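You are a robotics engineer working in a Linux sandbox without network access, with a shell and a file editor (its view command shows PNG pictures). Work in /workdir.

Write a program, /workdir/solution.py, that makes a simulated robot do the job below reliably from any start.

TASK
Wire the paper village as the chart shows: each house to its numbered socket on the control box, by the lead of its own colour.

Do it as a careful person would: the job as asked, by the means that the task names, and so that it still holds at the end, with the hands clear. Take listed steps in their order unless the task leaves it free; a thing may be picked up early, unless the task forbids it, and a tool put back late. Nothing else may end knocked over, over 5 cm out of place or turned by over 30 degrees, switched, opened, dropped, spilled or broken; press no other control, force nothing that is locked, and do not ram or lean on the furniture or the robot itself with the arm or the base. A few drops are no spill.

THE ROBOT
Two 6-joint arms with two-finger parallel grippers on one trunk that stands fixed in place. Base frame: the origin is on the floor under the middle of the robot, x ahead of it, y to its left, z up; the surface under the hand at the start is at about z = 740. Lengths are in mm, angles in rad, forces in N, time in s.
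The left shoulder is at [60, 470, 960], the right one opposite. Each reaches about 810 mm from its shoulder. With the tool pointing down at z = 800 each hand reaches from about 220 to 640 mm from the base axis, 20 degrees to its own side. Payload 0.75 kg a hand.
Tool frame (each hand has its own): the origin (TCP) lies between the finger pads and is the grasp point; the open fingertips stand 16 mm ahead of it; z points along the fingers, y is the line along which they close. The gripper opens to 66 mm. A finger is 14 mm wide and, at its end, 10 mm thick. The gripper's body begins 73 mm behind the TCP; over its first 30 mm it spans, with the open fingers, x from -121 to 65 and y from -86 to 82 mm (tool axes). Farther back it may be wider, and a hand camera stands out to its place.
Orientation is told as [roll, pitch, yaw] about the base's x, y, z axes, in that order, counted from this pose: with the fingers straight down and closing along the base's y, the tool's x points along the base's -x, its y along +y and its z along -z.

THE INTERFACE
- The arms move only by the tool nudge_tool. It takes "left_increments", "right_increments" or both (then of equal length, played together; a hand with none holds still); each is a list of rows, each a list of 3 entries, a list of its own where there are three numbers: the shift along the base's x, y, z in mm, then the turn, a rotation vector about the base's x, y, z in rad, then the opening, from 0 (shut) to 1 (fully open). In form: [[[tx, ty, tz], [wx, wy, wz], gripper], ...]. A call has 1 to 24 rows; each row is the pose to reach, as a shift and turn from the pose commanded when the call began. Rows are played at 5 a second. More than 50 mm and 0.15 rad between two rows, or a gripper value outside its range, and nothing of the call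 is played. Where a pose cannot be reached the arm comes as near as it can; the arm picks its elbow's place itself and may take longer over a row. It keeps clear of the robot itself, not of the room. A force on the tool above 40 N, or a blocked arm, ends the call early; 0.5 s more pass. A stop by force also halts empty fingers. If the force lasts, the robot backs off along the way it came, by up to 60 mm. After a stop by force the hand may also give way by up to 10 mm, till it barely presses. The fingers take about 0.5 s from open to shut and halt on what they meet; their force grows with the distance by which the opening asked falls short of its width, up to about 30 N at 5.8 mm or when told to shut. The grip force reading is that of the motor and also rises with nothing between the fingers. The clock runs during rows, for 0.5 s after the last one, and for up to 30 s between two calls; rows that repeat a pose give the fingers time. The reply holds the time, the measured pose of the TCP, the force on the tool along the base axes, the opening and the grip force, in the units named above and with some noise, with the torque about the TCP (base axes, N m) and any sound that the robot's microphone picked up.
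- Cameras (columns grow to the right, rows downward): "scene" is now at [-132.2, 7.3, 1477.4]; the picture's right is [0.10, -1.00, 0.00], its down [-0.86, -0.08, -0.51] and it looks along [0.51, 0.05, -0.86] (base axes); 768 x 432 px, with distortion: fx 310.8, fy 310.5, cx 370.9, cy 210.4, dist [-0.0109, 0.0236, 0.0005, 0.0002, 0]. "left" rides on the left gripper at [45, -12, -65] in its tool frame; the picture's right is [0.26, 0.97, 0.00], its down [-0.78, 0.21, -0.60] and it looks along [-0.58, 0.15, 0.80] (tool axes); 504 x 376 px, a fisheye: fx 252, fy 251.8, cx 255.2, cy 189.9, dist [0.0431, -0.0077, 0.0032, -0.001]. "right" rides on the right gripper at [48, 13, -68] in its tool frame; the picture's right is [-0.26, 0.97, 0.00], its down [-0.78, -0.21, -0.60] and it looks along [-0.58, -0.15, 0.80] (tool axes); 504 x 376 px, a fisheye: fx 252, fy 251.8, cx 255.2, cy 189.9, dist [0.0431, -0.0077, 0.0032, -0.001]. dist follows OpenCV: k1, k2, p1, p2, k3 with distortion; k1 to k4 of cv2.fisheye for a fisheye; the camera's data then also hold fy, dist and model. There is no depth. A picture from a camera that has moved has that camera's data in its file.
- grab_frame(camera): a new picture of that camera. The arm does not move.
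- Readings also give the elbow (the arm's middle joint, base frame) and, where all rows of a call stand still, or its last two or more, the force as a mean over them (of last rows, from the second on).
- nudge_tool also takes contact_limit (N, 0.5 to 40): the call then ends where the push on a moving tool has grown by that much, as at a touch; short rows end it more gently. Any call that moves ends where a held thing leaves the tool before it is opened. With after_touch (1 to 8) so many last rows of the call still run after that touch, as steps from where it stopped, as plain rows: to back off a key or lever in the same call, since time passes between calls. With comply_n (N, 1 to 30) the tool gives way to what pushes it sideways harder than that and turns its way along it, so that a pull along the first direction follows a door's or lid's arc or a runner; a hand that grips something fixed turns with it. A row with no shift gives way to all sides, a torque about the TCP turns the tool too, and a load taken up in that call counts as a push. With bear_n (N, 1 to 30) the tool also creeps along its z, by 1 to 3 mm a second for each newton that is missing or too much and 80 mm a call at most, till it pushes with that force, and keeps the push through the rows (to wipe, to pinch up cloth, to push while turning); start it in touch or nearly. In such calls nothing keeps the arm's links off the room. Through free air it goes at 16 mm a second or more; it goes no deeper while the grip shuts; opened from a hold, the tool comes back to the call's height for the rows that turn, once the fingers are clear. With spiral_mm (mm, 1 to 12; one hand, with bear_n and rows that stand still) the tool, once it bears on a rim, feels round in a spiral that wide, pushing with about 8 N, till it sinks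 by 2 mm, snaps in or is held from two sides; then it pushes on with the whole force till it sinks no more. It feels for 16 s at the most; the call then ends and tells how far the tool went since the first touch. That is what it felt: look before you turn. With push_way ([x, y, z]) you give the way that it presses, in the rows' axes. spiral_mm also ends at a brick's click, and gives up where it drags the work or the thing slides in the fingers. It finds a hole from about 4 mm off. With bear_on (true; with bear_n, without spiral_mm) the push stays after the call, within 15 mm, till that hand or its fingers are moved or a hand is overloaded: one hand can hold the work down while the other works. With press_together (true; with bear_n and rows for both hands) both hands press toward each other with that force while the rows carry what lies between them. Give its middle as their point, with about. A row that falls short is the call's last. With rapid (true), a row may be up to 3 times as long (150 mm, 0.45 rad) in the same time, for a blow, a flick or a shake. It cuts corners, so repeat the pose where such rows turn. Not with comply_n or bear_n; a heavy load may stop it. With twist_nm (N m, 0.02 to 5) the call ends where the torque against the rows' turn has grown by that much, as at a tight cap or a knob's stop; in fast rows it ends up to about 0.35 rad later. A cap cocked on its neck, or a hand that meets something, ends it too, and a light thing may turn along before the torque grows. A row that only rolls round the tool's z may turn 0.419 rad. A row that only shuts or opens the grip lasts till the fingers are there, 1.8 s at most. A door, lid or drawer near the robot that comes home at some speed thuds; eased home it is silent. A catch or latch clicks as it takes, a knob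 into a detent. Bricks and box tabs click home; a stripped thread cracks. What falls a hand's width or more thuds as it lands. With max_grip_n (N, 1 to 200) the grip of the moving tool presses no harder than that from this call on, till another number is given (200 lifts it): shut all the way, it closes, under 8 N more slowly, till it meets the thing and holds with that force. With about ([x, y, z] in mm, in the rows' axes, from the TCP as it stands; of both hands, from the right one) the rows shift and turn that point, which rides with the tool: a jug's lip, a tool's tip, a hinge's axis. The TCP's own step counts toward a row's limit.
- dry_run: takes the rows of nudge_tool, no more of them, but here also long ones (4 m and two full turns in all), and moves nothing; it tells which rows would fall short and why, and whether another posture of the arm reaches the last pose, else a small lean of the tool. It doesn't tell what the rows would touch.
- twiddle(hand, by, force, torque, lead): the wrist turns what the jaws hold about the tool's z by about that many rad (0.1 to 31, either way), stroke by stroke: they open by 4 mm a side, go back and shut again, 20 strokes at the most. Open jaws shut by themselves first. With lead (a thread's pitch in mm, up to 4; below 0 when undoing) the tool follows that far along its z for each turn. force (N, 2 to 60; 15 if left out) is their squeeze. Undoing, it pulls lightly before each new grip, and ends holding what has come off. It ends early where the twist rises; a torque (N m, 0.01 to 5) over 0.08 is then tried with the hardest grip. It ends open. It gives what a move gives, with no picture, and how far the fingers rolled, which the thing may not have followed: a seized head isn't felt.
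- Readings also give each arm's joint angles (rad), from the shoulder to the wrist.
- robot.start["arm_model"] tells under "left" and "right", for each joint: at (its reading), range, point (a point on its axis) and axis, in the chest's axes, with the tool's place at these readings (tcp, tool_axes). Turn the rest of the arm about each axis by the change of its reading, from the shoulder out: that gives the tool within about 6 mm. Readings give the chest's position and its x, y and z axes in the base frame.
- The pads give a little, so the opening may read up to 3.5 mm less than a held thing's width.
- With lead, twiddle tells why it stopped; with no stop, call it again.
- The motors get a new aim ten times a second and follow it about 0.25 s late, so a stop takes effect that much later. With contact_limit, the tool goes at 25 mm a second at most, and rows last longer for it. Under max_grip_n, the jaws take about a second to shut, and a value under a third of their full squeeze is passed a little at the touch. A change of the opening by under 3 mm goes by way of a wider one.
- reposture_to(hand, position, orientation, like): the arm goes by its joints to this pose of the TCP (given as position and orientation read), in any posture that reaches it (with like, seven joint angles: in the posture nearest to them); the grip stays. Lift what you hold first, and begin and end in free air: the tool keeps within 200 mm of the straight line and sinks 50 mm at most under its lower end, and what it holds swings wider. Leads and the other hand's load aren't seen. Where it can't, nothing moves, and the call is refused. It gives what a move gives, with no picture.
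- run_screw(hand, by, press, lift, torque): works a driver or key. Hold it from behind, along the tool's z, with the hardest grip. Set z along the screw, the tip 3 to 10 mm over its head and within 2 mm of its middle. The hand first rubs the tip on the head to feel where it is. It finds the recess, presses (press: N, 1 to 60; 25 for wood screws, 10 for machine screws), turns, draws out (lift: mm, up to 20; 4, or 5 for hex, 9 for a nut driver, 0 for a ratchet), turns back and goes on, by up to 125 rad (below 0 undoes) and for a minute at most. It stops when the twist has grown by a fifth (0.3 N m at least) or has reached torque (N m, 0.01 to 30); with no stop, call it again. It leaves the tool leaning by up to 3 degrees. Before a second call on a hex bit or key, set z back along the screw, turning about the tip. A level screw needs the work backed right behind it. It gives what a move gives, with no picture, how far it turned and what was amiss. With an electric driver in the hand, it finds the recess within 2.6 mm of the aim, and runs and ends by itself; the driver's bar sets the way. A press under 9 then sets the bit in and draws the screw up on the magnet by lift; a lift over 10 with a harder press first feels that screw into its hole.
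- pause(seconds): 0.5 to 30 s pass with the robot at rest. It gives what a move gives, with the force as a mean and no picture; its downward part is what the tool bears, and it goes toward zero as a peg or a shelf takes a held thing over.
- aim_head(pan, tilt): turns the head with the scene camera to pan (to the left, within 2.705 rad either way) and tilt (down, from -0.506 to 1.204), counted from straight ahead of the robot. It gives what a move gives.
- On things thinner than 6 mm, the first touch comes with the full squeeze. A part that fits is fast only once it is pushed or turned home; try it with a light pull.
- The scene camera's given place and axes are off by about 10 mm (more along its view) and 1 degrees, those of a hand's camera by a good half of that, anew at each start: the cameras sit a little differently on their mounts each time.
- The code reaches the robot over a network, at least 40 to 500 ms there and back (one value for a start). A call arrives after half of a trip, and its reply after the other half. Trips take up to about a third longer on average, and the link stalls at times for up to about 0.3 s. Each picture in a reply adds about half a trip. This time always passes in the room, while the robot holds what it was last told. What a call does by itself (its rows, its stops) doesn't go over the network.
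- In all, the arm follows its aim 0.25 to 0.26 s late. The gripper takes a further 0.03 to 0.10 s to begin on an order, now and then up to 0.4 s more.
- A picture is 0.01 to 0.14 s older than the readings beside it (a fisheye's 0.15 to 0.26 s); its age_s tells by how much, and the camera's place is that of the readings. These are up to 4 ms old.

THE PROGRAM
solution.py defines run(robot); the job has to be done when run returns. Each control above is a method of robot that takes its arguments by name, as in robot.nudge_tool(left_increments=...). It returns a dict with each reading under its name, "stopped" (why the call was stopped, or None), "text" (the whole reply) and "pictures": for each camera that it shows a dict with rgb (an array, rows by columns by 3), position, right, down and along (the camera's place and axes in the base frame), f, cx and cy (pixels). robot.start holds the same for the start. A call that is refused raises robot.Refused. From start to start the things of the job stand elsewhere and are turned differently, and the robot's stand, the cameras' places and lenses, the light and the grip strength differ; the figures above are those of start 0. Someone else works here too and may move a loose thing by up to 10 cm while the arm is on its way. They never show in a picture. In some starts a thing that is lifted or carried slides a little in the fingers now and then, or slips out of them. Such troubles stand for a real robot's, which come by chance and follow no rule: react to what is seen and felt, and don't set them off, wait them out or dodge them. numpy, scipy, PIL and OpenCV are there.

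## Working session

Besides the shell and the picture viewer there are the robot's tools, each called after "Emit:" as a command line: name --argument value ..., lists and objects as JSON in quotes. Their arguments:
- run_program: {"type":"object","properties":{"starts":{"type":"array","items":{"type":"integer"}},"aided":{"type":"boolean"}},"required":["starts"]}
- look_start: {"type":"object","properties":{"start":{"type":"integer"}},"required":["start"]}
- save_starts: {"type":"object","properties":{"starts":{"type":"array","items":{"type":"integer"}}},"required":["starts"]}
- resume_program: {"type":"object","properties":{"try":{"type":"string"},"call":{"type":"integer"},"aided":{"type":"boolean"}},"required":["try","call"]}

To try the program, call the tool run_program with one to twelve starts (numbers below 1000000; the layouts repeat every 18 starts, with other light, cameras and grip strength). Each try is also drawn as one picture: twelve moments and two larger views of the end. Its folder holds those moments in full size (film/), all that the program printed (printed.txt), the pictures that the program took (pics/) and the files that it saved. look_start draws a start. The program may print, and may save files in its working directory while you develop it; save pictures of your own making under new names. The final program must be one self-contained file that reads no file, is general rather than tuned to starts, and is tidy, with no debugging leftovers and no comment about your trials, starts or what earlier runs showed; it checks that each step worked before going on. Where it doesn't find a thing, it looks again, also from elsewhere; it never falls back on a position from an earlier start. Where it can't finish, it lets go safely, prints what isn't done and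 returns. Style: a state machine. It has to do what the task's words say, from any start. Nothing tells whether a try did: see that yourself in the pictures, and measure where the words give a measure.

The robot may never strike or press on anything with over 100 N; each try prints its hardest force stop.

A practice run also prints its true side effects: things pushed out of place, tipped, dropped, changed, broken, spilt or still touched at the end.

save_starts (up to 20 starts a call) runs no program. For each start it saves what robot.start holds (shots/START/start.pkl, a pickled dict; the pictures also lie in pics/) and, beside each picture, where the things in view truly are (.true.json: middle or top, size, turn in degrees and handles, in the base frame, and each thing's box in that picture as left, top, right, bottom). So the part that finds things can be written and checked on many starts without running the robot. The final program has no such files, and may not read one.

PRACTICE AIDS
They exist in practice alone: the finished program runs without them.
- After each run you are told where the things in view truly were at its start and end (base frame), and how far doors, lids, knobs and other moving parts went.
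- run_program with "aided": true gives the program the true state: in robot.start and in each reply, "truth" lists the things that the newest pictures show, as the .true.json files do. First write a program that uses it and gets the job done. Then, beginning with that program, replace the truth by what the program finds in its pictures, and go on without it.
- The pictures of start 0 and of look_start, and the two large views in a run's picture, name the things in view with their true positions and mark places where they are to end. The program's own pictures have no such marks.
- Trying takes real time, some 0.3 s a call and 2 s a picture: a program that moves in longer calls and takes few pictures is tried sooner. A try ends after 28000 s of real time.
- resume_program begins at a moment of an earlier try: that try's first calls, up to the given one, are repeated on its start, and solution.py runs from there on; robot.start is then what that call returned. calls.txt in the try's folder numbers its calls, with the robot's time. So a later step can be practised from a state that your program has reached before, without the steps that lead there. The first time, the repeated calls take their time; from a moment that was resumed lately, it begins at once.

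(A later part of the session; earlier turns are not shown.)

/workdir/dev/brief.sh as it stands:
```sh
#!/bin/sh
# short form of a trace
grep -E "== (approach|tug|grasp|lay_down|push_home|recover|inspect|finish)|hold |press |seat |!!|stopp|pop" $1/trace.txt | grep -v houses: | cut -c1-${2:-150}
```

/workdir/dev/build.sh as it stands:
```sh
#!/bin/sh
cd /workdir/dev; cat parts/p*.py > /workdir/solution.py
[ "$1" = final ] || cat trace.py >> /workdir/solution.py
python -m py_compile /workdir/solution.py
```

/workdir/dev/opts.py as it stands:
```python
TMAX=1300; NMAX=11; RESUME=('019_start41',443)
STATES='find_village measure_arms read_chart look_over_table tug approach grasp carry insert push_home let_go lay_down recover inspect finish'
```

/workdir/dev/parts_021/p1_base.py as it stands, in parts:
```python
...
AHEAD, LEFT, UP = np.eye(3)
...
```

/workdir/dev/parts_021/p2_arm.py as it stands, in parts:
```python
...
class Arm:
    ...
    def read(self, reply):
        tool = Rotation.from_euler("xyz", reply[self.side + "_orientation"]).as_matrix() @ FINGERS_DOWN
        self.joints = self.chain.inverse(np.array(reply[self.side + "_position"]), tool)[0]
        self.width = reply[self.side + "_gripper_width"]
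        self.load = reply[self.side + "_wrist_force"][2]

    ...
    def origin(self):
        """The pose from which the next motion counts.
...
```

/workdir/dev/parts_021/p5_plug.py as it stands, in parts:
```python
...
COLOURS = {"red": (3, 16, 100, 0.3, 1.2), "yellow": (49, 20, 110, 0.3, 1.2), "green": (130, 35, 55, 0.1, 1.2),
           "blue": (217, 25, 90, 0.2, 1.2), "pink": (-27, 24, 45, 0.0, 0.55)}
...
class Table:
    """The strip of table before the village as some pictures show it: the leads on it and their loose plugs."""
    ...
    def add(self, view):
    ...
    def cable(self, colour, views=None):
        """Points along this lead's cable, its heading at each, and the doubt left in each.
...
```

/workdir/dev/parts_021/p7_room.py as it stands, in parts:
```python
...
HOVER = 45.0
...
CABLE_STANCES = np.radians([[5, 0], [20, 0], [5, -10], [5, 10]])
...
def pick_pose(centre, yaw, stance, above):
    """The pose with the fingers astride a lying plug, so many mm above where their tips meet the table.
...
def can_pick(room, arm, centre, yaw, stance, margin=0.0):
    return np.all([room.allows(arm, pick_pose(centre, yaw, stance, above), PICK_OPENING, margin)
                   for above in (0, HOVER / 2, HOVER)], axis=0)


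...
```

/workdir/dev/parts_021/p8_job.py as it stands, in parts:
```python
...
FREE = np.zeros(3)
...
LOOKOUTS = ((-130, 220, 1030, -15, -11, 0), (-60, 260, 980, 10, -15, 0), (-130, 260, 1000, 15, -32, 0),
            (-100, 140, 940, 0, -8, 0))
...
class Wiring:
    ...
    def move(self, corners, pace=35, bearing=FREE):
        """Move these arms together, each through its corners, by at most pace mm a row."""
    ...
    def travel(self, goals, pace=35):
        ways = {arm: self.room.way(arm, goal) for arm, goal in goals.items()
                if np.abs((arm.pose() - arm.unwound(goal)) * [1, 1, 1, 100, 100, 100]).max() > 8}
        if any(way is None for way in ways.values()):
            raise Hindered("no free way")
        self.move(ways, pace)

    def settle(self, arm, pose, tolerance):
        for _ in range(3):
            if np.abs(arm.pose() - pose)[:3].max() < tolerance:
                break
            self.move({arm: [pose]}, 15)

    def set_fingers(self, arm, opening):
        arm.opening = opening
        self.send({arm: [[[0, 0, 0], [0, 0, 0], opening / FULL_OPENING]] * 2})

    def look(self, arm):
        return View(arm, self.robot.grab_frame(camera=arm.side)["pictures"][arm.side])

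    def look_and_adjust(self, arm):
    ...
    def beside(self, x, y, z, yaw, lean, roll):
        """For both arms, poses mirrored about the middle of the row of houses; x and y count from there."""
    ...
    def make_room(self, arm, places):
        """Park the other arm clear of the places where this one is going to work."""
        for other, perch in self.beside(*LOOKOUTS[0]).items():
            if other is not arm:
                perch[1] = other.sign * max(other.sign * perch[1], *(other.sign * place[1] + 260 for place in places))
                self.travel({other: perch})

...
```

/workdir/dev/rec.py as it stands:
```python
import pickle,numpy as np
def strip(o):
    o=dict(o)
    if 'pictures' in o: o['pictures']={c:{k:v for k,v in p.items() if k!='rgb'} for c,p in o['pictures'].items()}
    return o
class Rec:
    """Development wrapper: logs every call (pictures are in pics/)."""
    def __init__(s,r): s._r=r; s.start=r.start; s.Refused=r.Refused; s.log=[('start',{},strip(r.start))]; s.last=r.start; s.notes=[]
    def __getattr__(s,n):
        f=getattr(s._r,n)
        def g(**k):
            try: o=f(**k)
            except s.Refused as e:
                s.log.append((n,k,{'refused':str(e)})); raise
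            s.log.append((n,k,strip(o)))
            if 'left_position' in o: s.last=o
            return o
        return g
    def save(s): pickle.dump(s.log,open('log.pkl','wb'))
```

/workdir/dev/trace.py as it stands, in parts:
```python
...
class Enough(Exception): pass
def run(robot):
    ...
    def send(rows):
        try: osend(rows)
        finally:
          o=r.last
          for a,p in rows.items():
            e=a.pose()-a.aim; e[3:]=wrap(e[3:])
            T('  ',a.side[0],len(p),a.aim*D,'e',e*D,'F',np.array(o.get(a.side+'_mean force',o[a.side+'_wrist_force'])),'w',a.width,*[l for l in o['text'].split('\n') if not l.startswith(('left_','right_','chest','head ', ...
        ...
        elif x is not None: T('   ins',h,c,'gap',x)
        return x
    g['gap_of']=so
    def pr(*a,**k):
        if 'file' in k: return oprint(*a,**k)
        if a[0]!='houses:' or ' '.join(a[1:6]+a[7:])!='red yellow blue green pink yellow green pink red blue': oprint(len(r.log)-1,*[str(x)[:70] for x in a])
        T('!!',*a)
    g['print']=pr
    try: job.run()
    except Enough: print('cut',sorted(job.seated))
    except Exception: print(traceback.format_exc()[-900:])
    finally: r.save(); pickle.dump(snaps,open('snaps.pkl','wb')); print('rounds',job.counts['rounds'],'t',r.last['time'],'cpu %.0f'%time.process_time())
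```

View /workdir/dev/v/h.png

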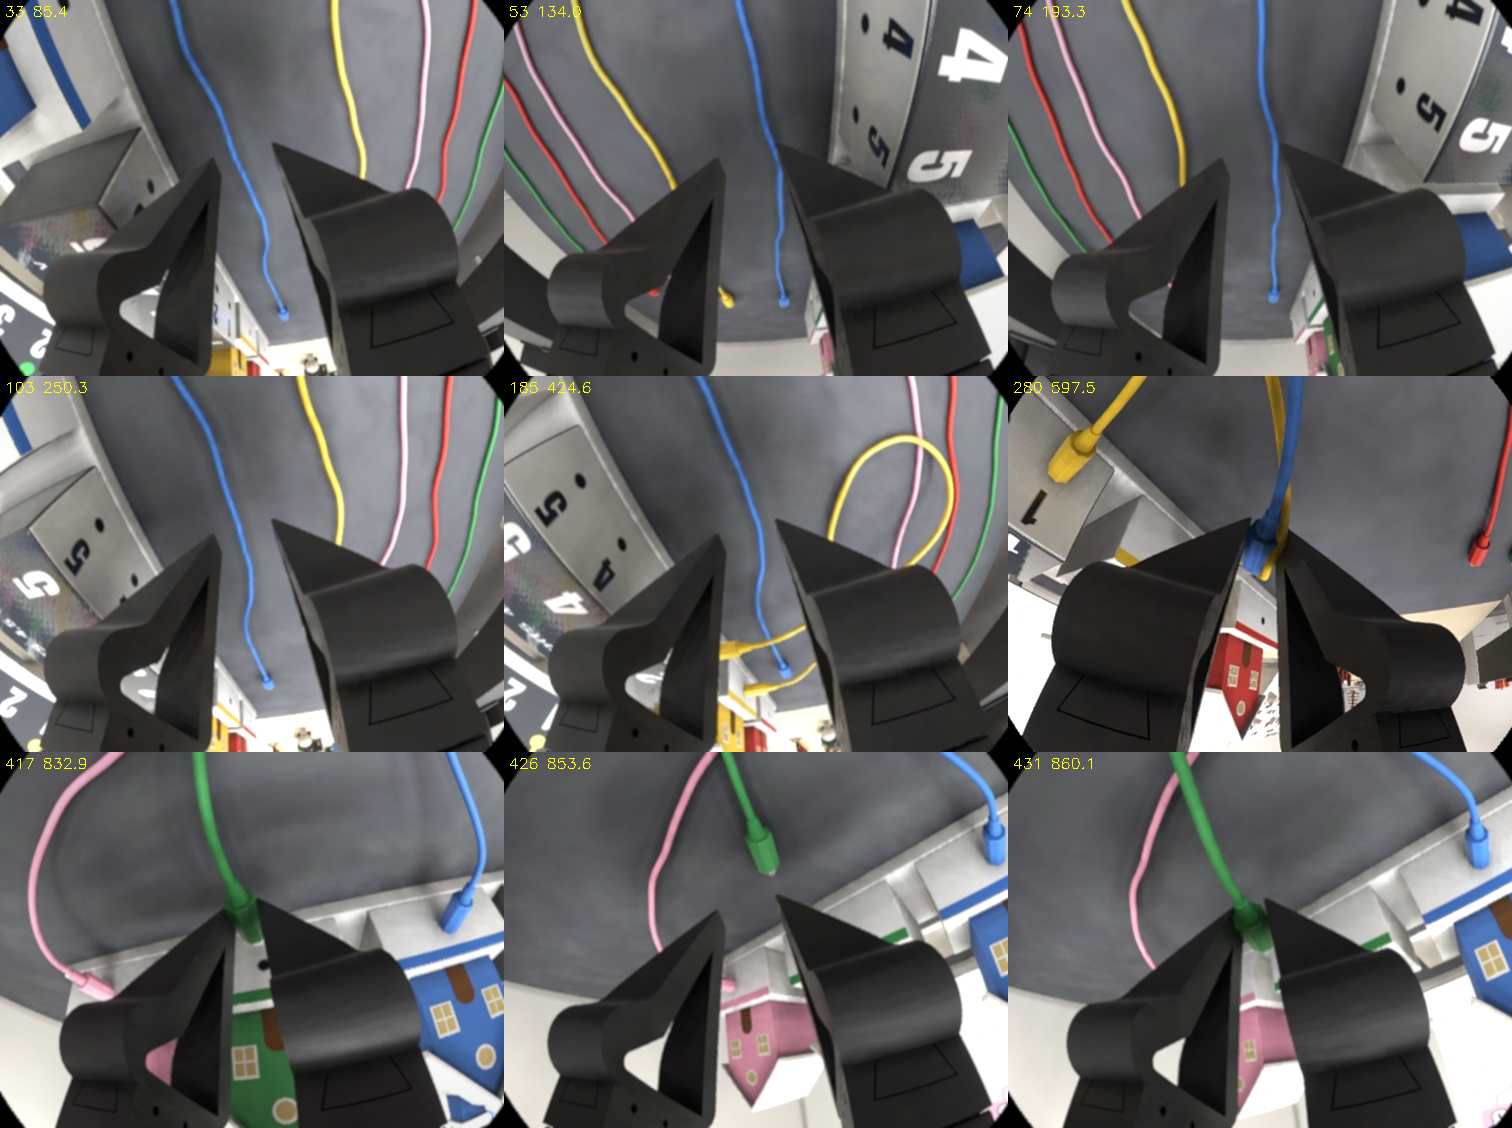

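```bash
cd /workdir/dev; sed -i "s/RESUME=.*/RESUME=None/" opts.py; cat opts.py; ./build.sh
```

```text
TMAX=1300; NMAX=11; RESUME=None
STATES='find_village measure_arms read_chart look_over_table tug approach grasp carry insert push_home let_go lay_down recover inspect finish'
```

Emit:
run_program --starts '[58,54,62,57]' --aided true

```text
start 58: the program ran to its end; ended at 568 s after 313 calls; force stops 0; side effects: none; picture: runs/022_start58/film.png
truly, at the start (base frame, mm): green lead middle [237.0, 3.0, 743.0]; green plug middle [236.0, 266.0, 746.0], turned 1.0 degrees; green plug middle [239.0, -260.0, 746.0], turned 1.0 degrees; red lead middle [280.0, -10.0, 743.0]; red plug middle [280.0, 253.0, 746.0], turned 0.0 degrees; red plug middle [281.0, -273.0, 746.0], turned 0.0 degrees; pink lead middle [318.0, -95.0, 743.0]; pink plug middle [320.0, 168.0, 746.0], turned 0.0 degrees; pink plug middle [315.0, -358.0, 746.0], turned 0.0 degrees; yellow lead middle [360.0, -55.0, 743.0]; yellow plug middle [354.0, 208.0, 746.0], turned 2.0 degrees; yellow plug middle [367.0, -317.0, 746.0], turned 2.0 degrees; blue lead middle [433.0, -66.0, 743.0]; blue plug middle [429.0, 196.0, 746.0], turned 1.0 degrees; blue plug middle [437.0, -329.0, 746.0], turned 1.0 degrees; wiring chart middle [697.0, -18.0, 903.0], turned -88.0 degrees
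truly, at the end (base frame, mm): green lead middle [342.0, -102.0, 755.0]; green plug middle [458.0, 46.0, 774.0], turned -89.0 degrees; green plug middle [458.0, -260.0, 774.0], turned 92.0 degrees; red lead middle [342.0, 123.0, 754.0]; red plug middle [458.0, 280.0, 774.0], turned -88.0 degrees; red plug middle [458.0, -26.0, 774.0], turned 90.0 degrees; pink lead middle [369.0, -164.0, 756.0]; pink plug middle [457.0, 10.0, 773.0], turned -86.0 degrees; pink plug middle [458.0, -370.0, 774.0], turned 88.0 degrees; yellow lead middle [374.0, 41.0, 759.0]; yellow plug middle [458.0, 170.0, 774.0], turned -88.0 degrees; yellow plug middle [458.0, 82.0, 774.0], turned 90.0 degrees; blue lead middle [350.0, -50.0, 755.0]; blue plug middle [457.0, -61.0, 774.0], turned -92.0 degrees; blue plug middle [458.0, -150.0, 774.0], turned 89.0 degrees; wiring chart middle [697.0, -18.0, 903.0], turned -88.0 degrees
153 push ended early: stopped in row 7 (left hand): the arm was blocked; the commanded pose 
293 push_home left green hole 3 gap 1.2
300 push ended early: stopped in row 7 (left hand): the arm was blocked; the commanded pose 
313 done: every house is wired to its socket
313 rounds 14 t 567.7 cpu 102

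start 54: the program ran to its end; ended at 701 s after 316 calls; force stops 0; side effects: none; picture: runs/022_start54/film.png
truly, at the start (base frame, mm): green lead middle [228.0, -10.0, 743.0]; green plug middle [230.0, 253.0, 746.0], turned 0.0 degrees; green plug middle [226.0, -273.0, 746.0], turned 0.0 degrees; red lead middle [382.0, -164.0, 743.0]; red plug middle [422.0, 94.0, 746.0], turned -1.0 degrees; red plug middle [331.0, -421.0, 746.0], turned -11.0 degrees; pink lead middle [370.0, 73.0, 743.0]; pink plug middle [421.0, 330.0, 747.0], turned -9.0 degrees; pink plug middle [316.0, -182.0, 746.0], turned -2.0 degrees; yellow lead middle [323.0, -30.0, 743.0]; yellow plug middle [292.0, 229.0, 746.0], turned 10.0 degrees; yellow plug middle [372.0, -288.0, 746.0], turned 6.0 degrees; blue lead middle [432.0, -84.0, 743.0]; blue plug middle [443.0, 179.0, 746.0], turned -1.0 degrees; blue plug middle [421.0, -346.0, 746.0], turned -2.0 degrees
truly, at the end (base frame, mm): green lead middle [341.0, -103.0, 755.0]; green plug middle [458.0, 46.0, 774.0], turned -91.0 degrees; green plug middle [458.0, -260.0, 774.0], turned -98.0 degrees; red lead middle [380.0, 79.0, 759.0]; red plug middle [458.0, 279.0, 774.0], turned -92.0 degrees; red plug middle [458.0, -27.0, 774.0], turned 92.0 degrees; pink lead middle [382.0, -155.0, 760.0]; pink plug middle [457.0, 10.0, 774.0], turned -91.0 degrees; yellow lead middle [371.0, 45.0, 758.0]; yellow plug middle [458.0, 170.0, 774.0], turned -90.0 degrees; yellow plug middle [457.0, 80.0, 774.0], turned -85.0 degrees; blue lead middle [352.0, -40.0, 755.0]; blue plug middle [457.0, -62.0, 774.0], turned -86.0 degrees; blue plug middle [457.0, -150.0, 774.0], turned 90.0 degrees; wiring chart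 middle [683.0, -10.0, 903.0], turned -91.0 degrees
142 pink lead: plug not gripped
316 done: every house is wired to its socket
316 rounds 14 t 701.0 cpu 107

start 62: the program ran to its end; ended at 1135 s after 663 calls; force stops 0; side effects: none; picture: runs/022_start62/film.png
truly, at the start (base frame, mm): green lead middle [243.0, -87.0, 743.0]; green plug middle [243.0, 176.0, 746.0], turned 0.0 degrees; green plug middle [244.0, -350.0, 746.0], turned 0.0 degrees; red lead middle [288.0, -84.0, 743.0]; red plug middle [298.0, 178.0, 746.0], turned -2.0 degrees; red plug middle [278.0, -347.0, 746.0], turned -2.0 degrees; pink lead middle [424.0, 31.0, 743.0]; pink plug middle [412.0, 294.0, 746.0], turned 3.0 degrees; pink plug middle [436.0, -231.0, 746.0], turned 3.0 degrees; yellow lead middle [340.0, -56.0, 743.0]; yellow plug middle [334.0, 206.0, 746.0], turned 2.0 degrees; yellow plug middle [346.0, -319.0, 746.0], turned 2.0 degrees; blue lead middle [404.0, -120.0, 743.0]; blue plug middle [385.0, 142.0, 746.0], turned 4.0 degrees; blue plug middle [423.0, -382.0, 746.0], turned 4.0 degrees; wiring chart middle [708.0, -94.0, 903.0], turned -93.0 degrees
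truly, at the end (base frame, mm): green lead middle [343.0, -149.0, 756.0]; green plug middle [458.0, -4.0, 774.0], turned -90.0 degrees; green plug middle [458.0, -310.0, 774.0], turned -95.0 degrees; red lead middle [348.0, 56.0, 757.0]; red plug middle [458.0, 230.0, 774.0], turned -90.0 degrees; red plug middle [458.0, -76.0, 774.0], turned 91.0 degrees; pink lead middle [391.0, -216.0, 767.0]; pink plug middle [458.0, -40.0, 774.0], turned -91.0 degrees; pink plug middle [458.0, -420.0, 774.0], turned 90.0 degrees; yellow lead middle [340.0, 32.0, 756.0]; yellow plug middle [458.0, 120.0, 774.0], turned -89.0 degrees; yellow plug middle [458.0, 32.0, 774.0], turned 90.0 degrees; blue lead middle [348.0, -108.0, 758.0]; blue plug middle [458.0, -112.0, 774.0], turned -90.0 degrees; blue plug middle [458.0, -200.0, 774.0], turned -90.0 degrees
338 push_home left yellow hole 2 gap 1.5
345 push ended early: stopped in row 7 (left hand): the arm was blocked; the commanded pose 
642 push_home right blue hole 6 gap 1.5
663 done: every house is wired to its socket
663 rounds 33 t 1135.2 cpu 234

start 57: the program ran to its end; ended at 487 s after 265 calls; force stops 0; side effects: none; picture: runs/022_start57/film.png
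truly, at the start (base frame, mm): green lead middle [238.0, -16.0, 743.0]; green plug middle [227.0, 247.0, 746.0], turned 3.0 degrees; green plug middle [250.0, -278.0, 746.0], turned 3.0 degrees; red lead middle [354.0, 42.0, 744.0]; red plug middle [396.0, 301.0, 746.0], turned -11.0 degrees; red plug middle [294.0, -211.0, 747.0], turned -13.0 degrees; pink lead middle [293.0, -23.0, 743.0]; pink plug middle [272.0, 239.0, 746.0], turned 5.0 degrees; pink plug middle [317.0, -284.0, 746.0], turned 5.0 degrees; yellow lead middle [348.0, 4.0, 743.0]; yellow plug middle [327.0, 264.0, 746.0], turned 3.0 degrees; yellow plug middle [355.0, -255.0, 746.0], turned 0.0 degrees; blue lead middle [433.0, -19.0, 743.0]; blue plug middle [435.0, 243.0, 746.0], turned 0.0 degrees; blue plug middle [431.0, -282.0, 746.0], turned 0.0 degrees
truly, at the end (base frame, mm): green lead middle [342.0, -105.0, 755.0]; green plug middle [458.0, 46.0, 775.0], turned -93.0 degrees; green plug middle [458.0, -260.0, 774.0], turned -66.0 degrees; red lead middle [355.0, 99.0, 753.0]; red plug middle [458.0, 280.0, 775.0], turned -93.0 degrees; red plug middle [457.0, -27.0, 774.0], turned 91.0 degrees; pink lead middle [363.0, -180.0, 754.0]; pink plug middle [458.0, 10.0, 775.0], turned -96.0 degrees; yellow lead middle [344.0, 75.0, 754.0]; yellow plug middle [458.0, 170.0, 774.0], turned -93.0 degrees; yellow plug middle [457.0, 81.0, 774.0], turned -83.0 degrees; blue lead middle [360.0, -35.0, 753.0]; blue plug middle [457.0, -62.0, 774.0], turned -95.0 degrees; blue plug middle [458.0, -150.0, 774.0], turned 90.0 degrees
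265 done: every house is wired to its socket
265 rounds 12 t 486.8 cpu 73
```

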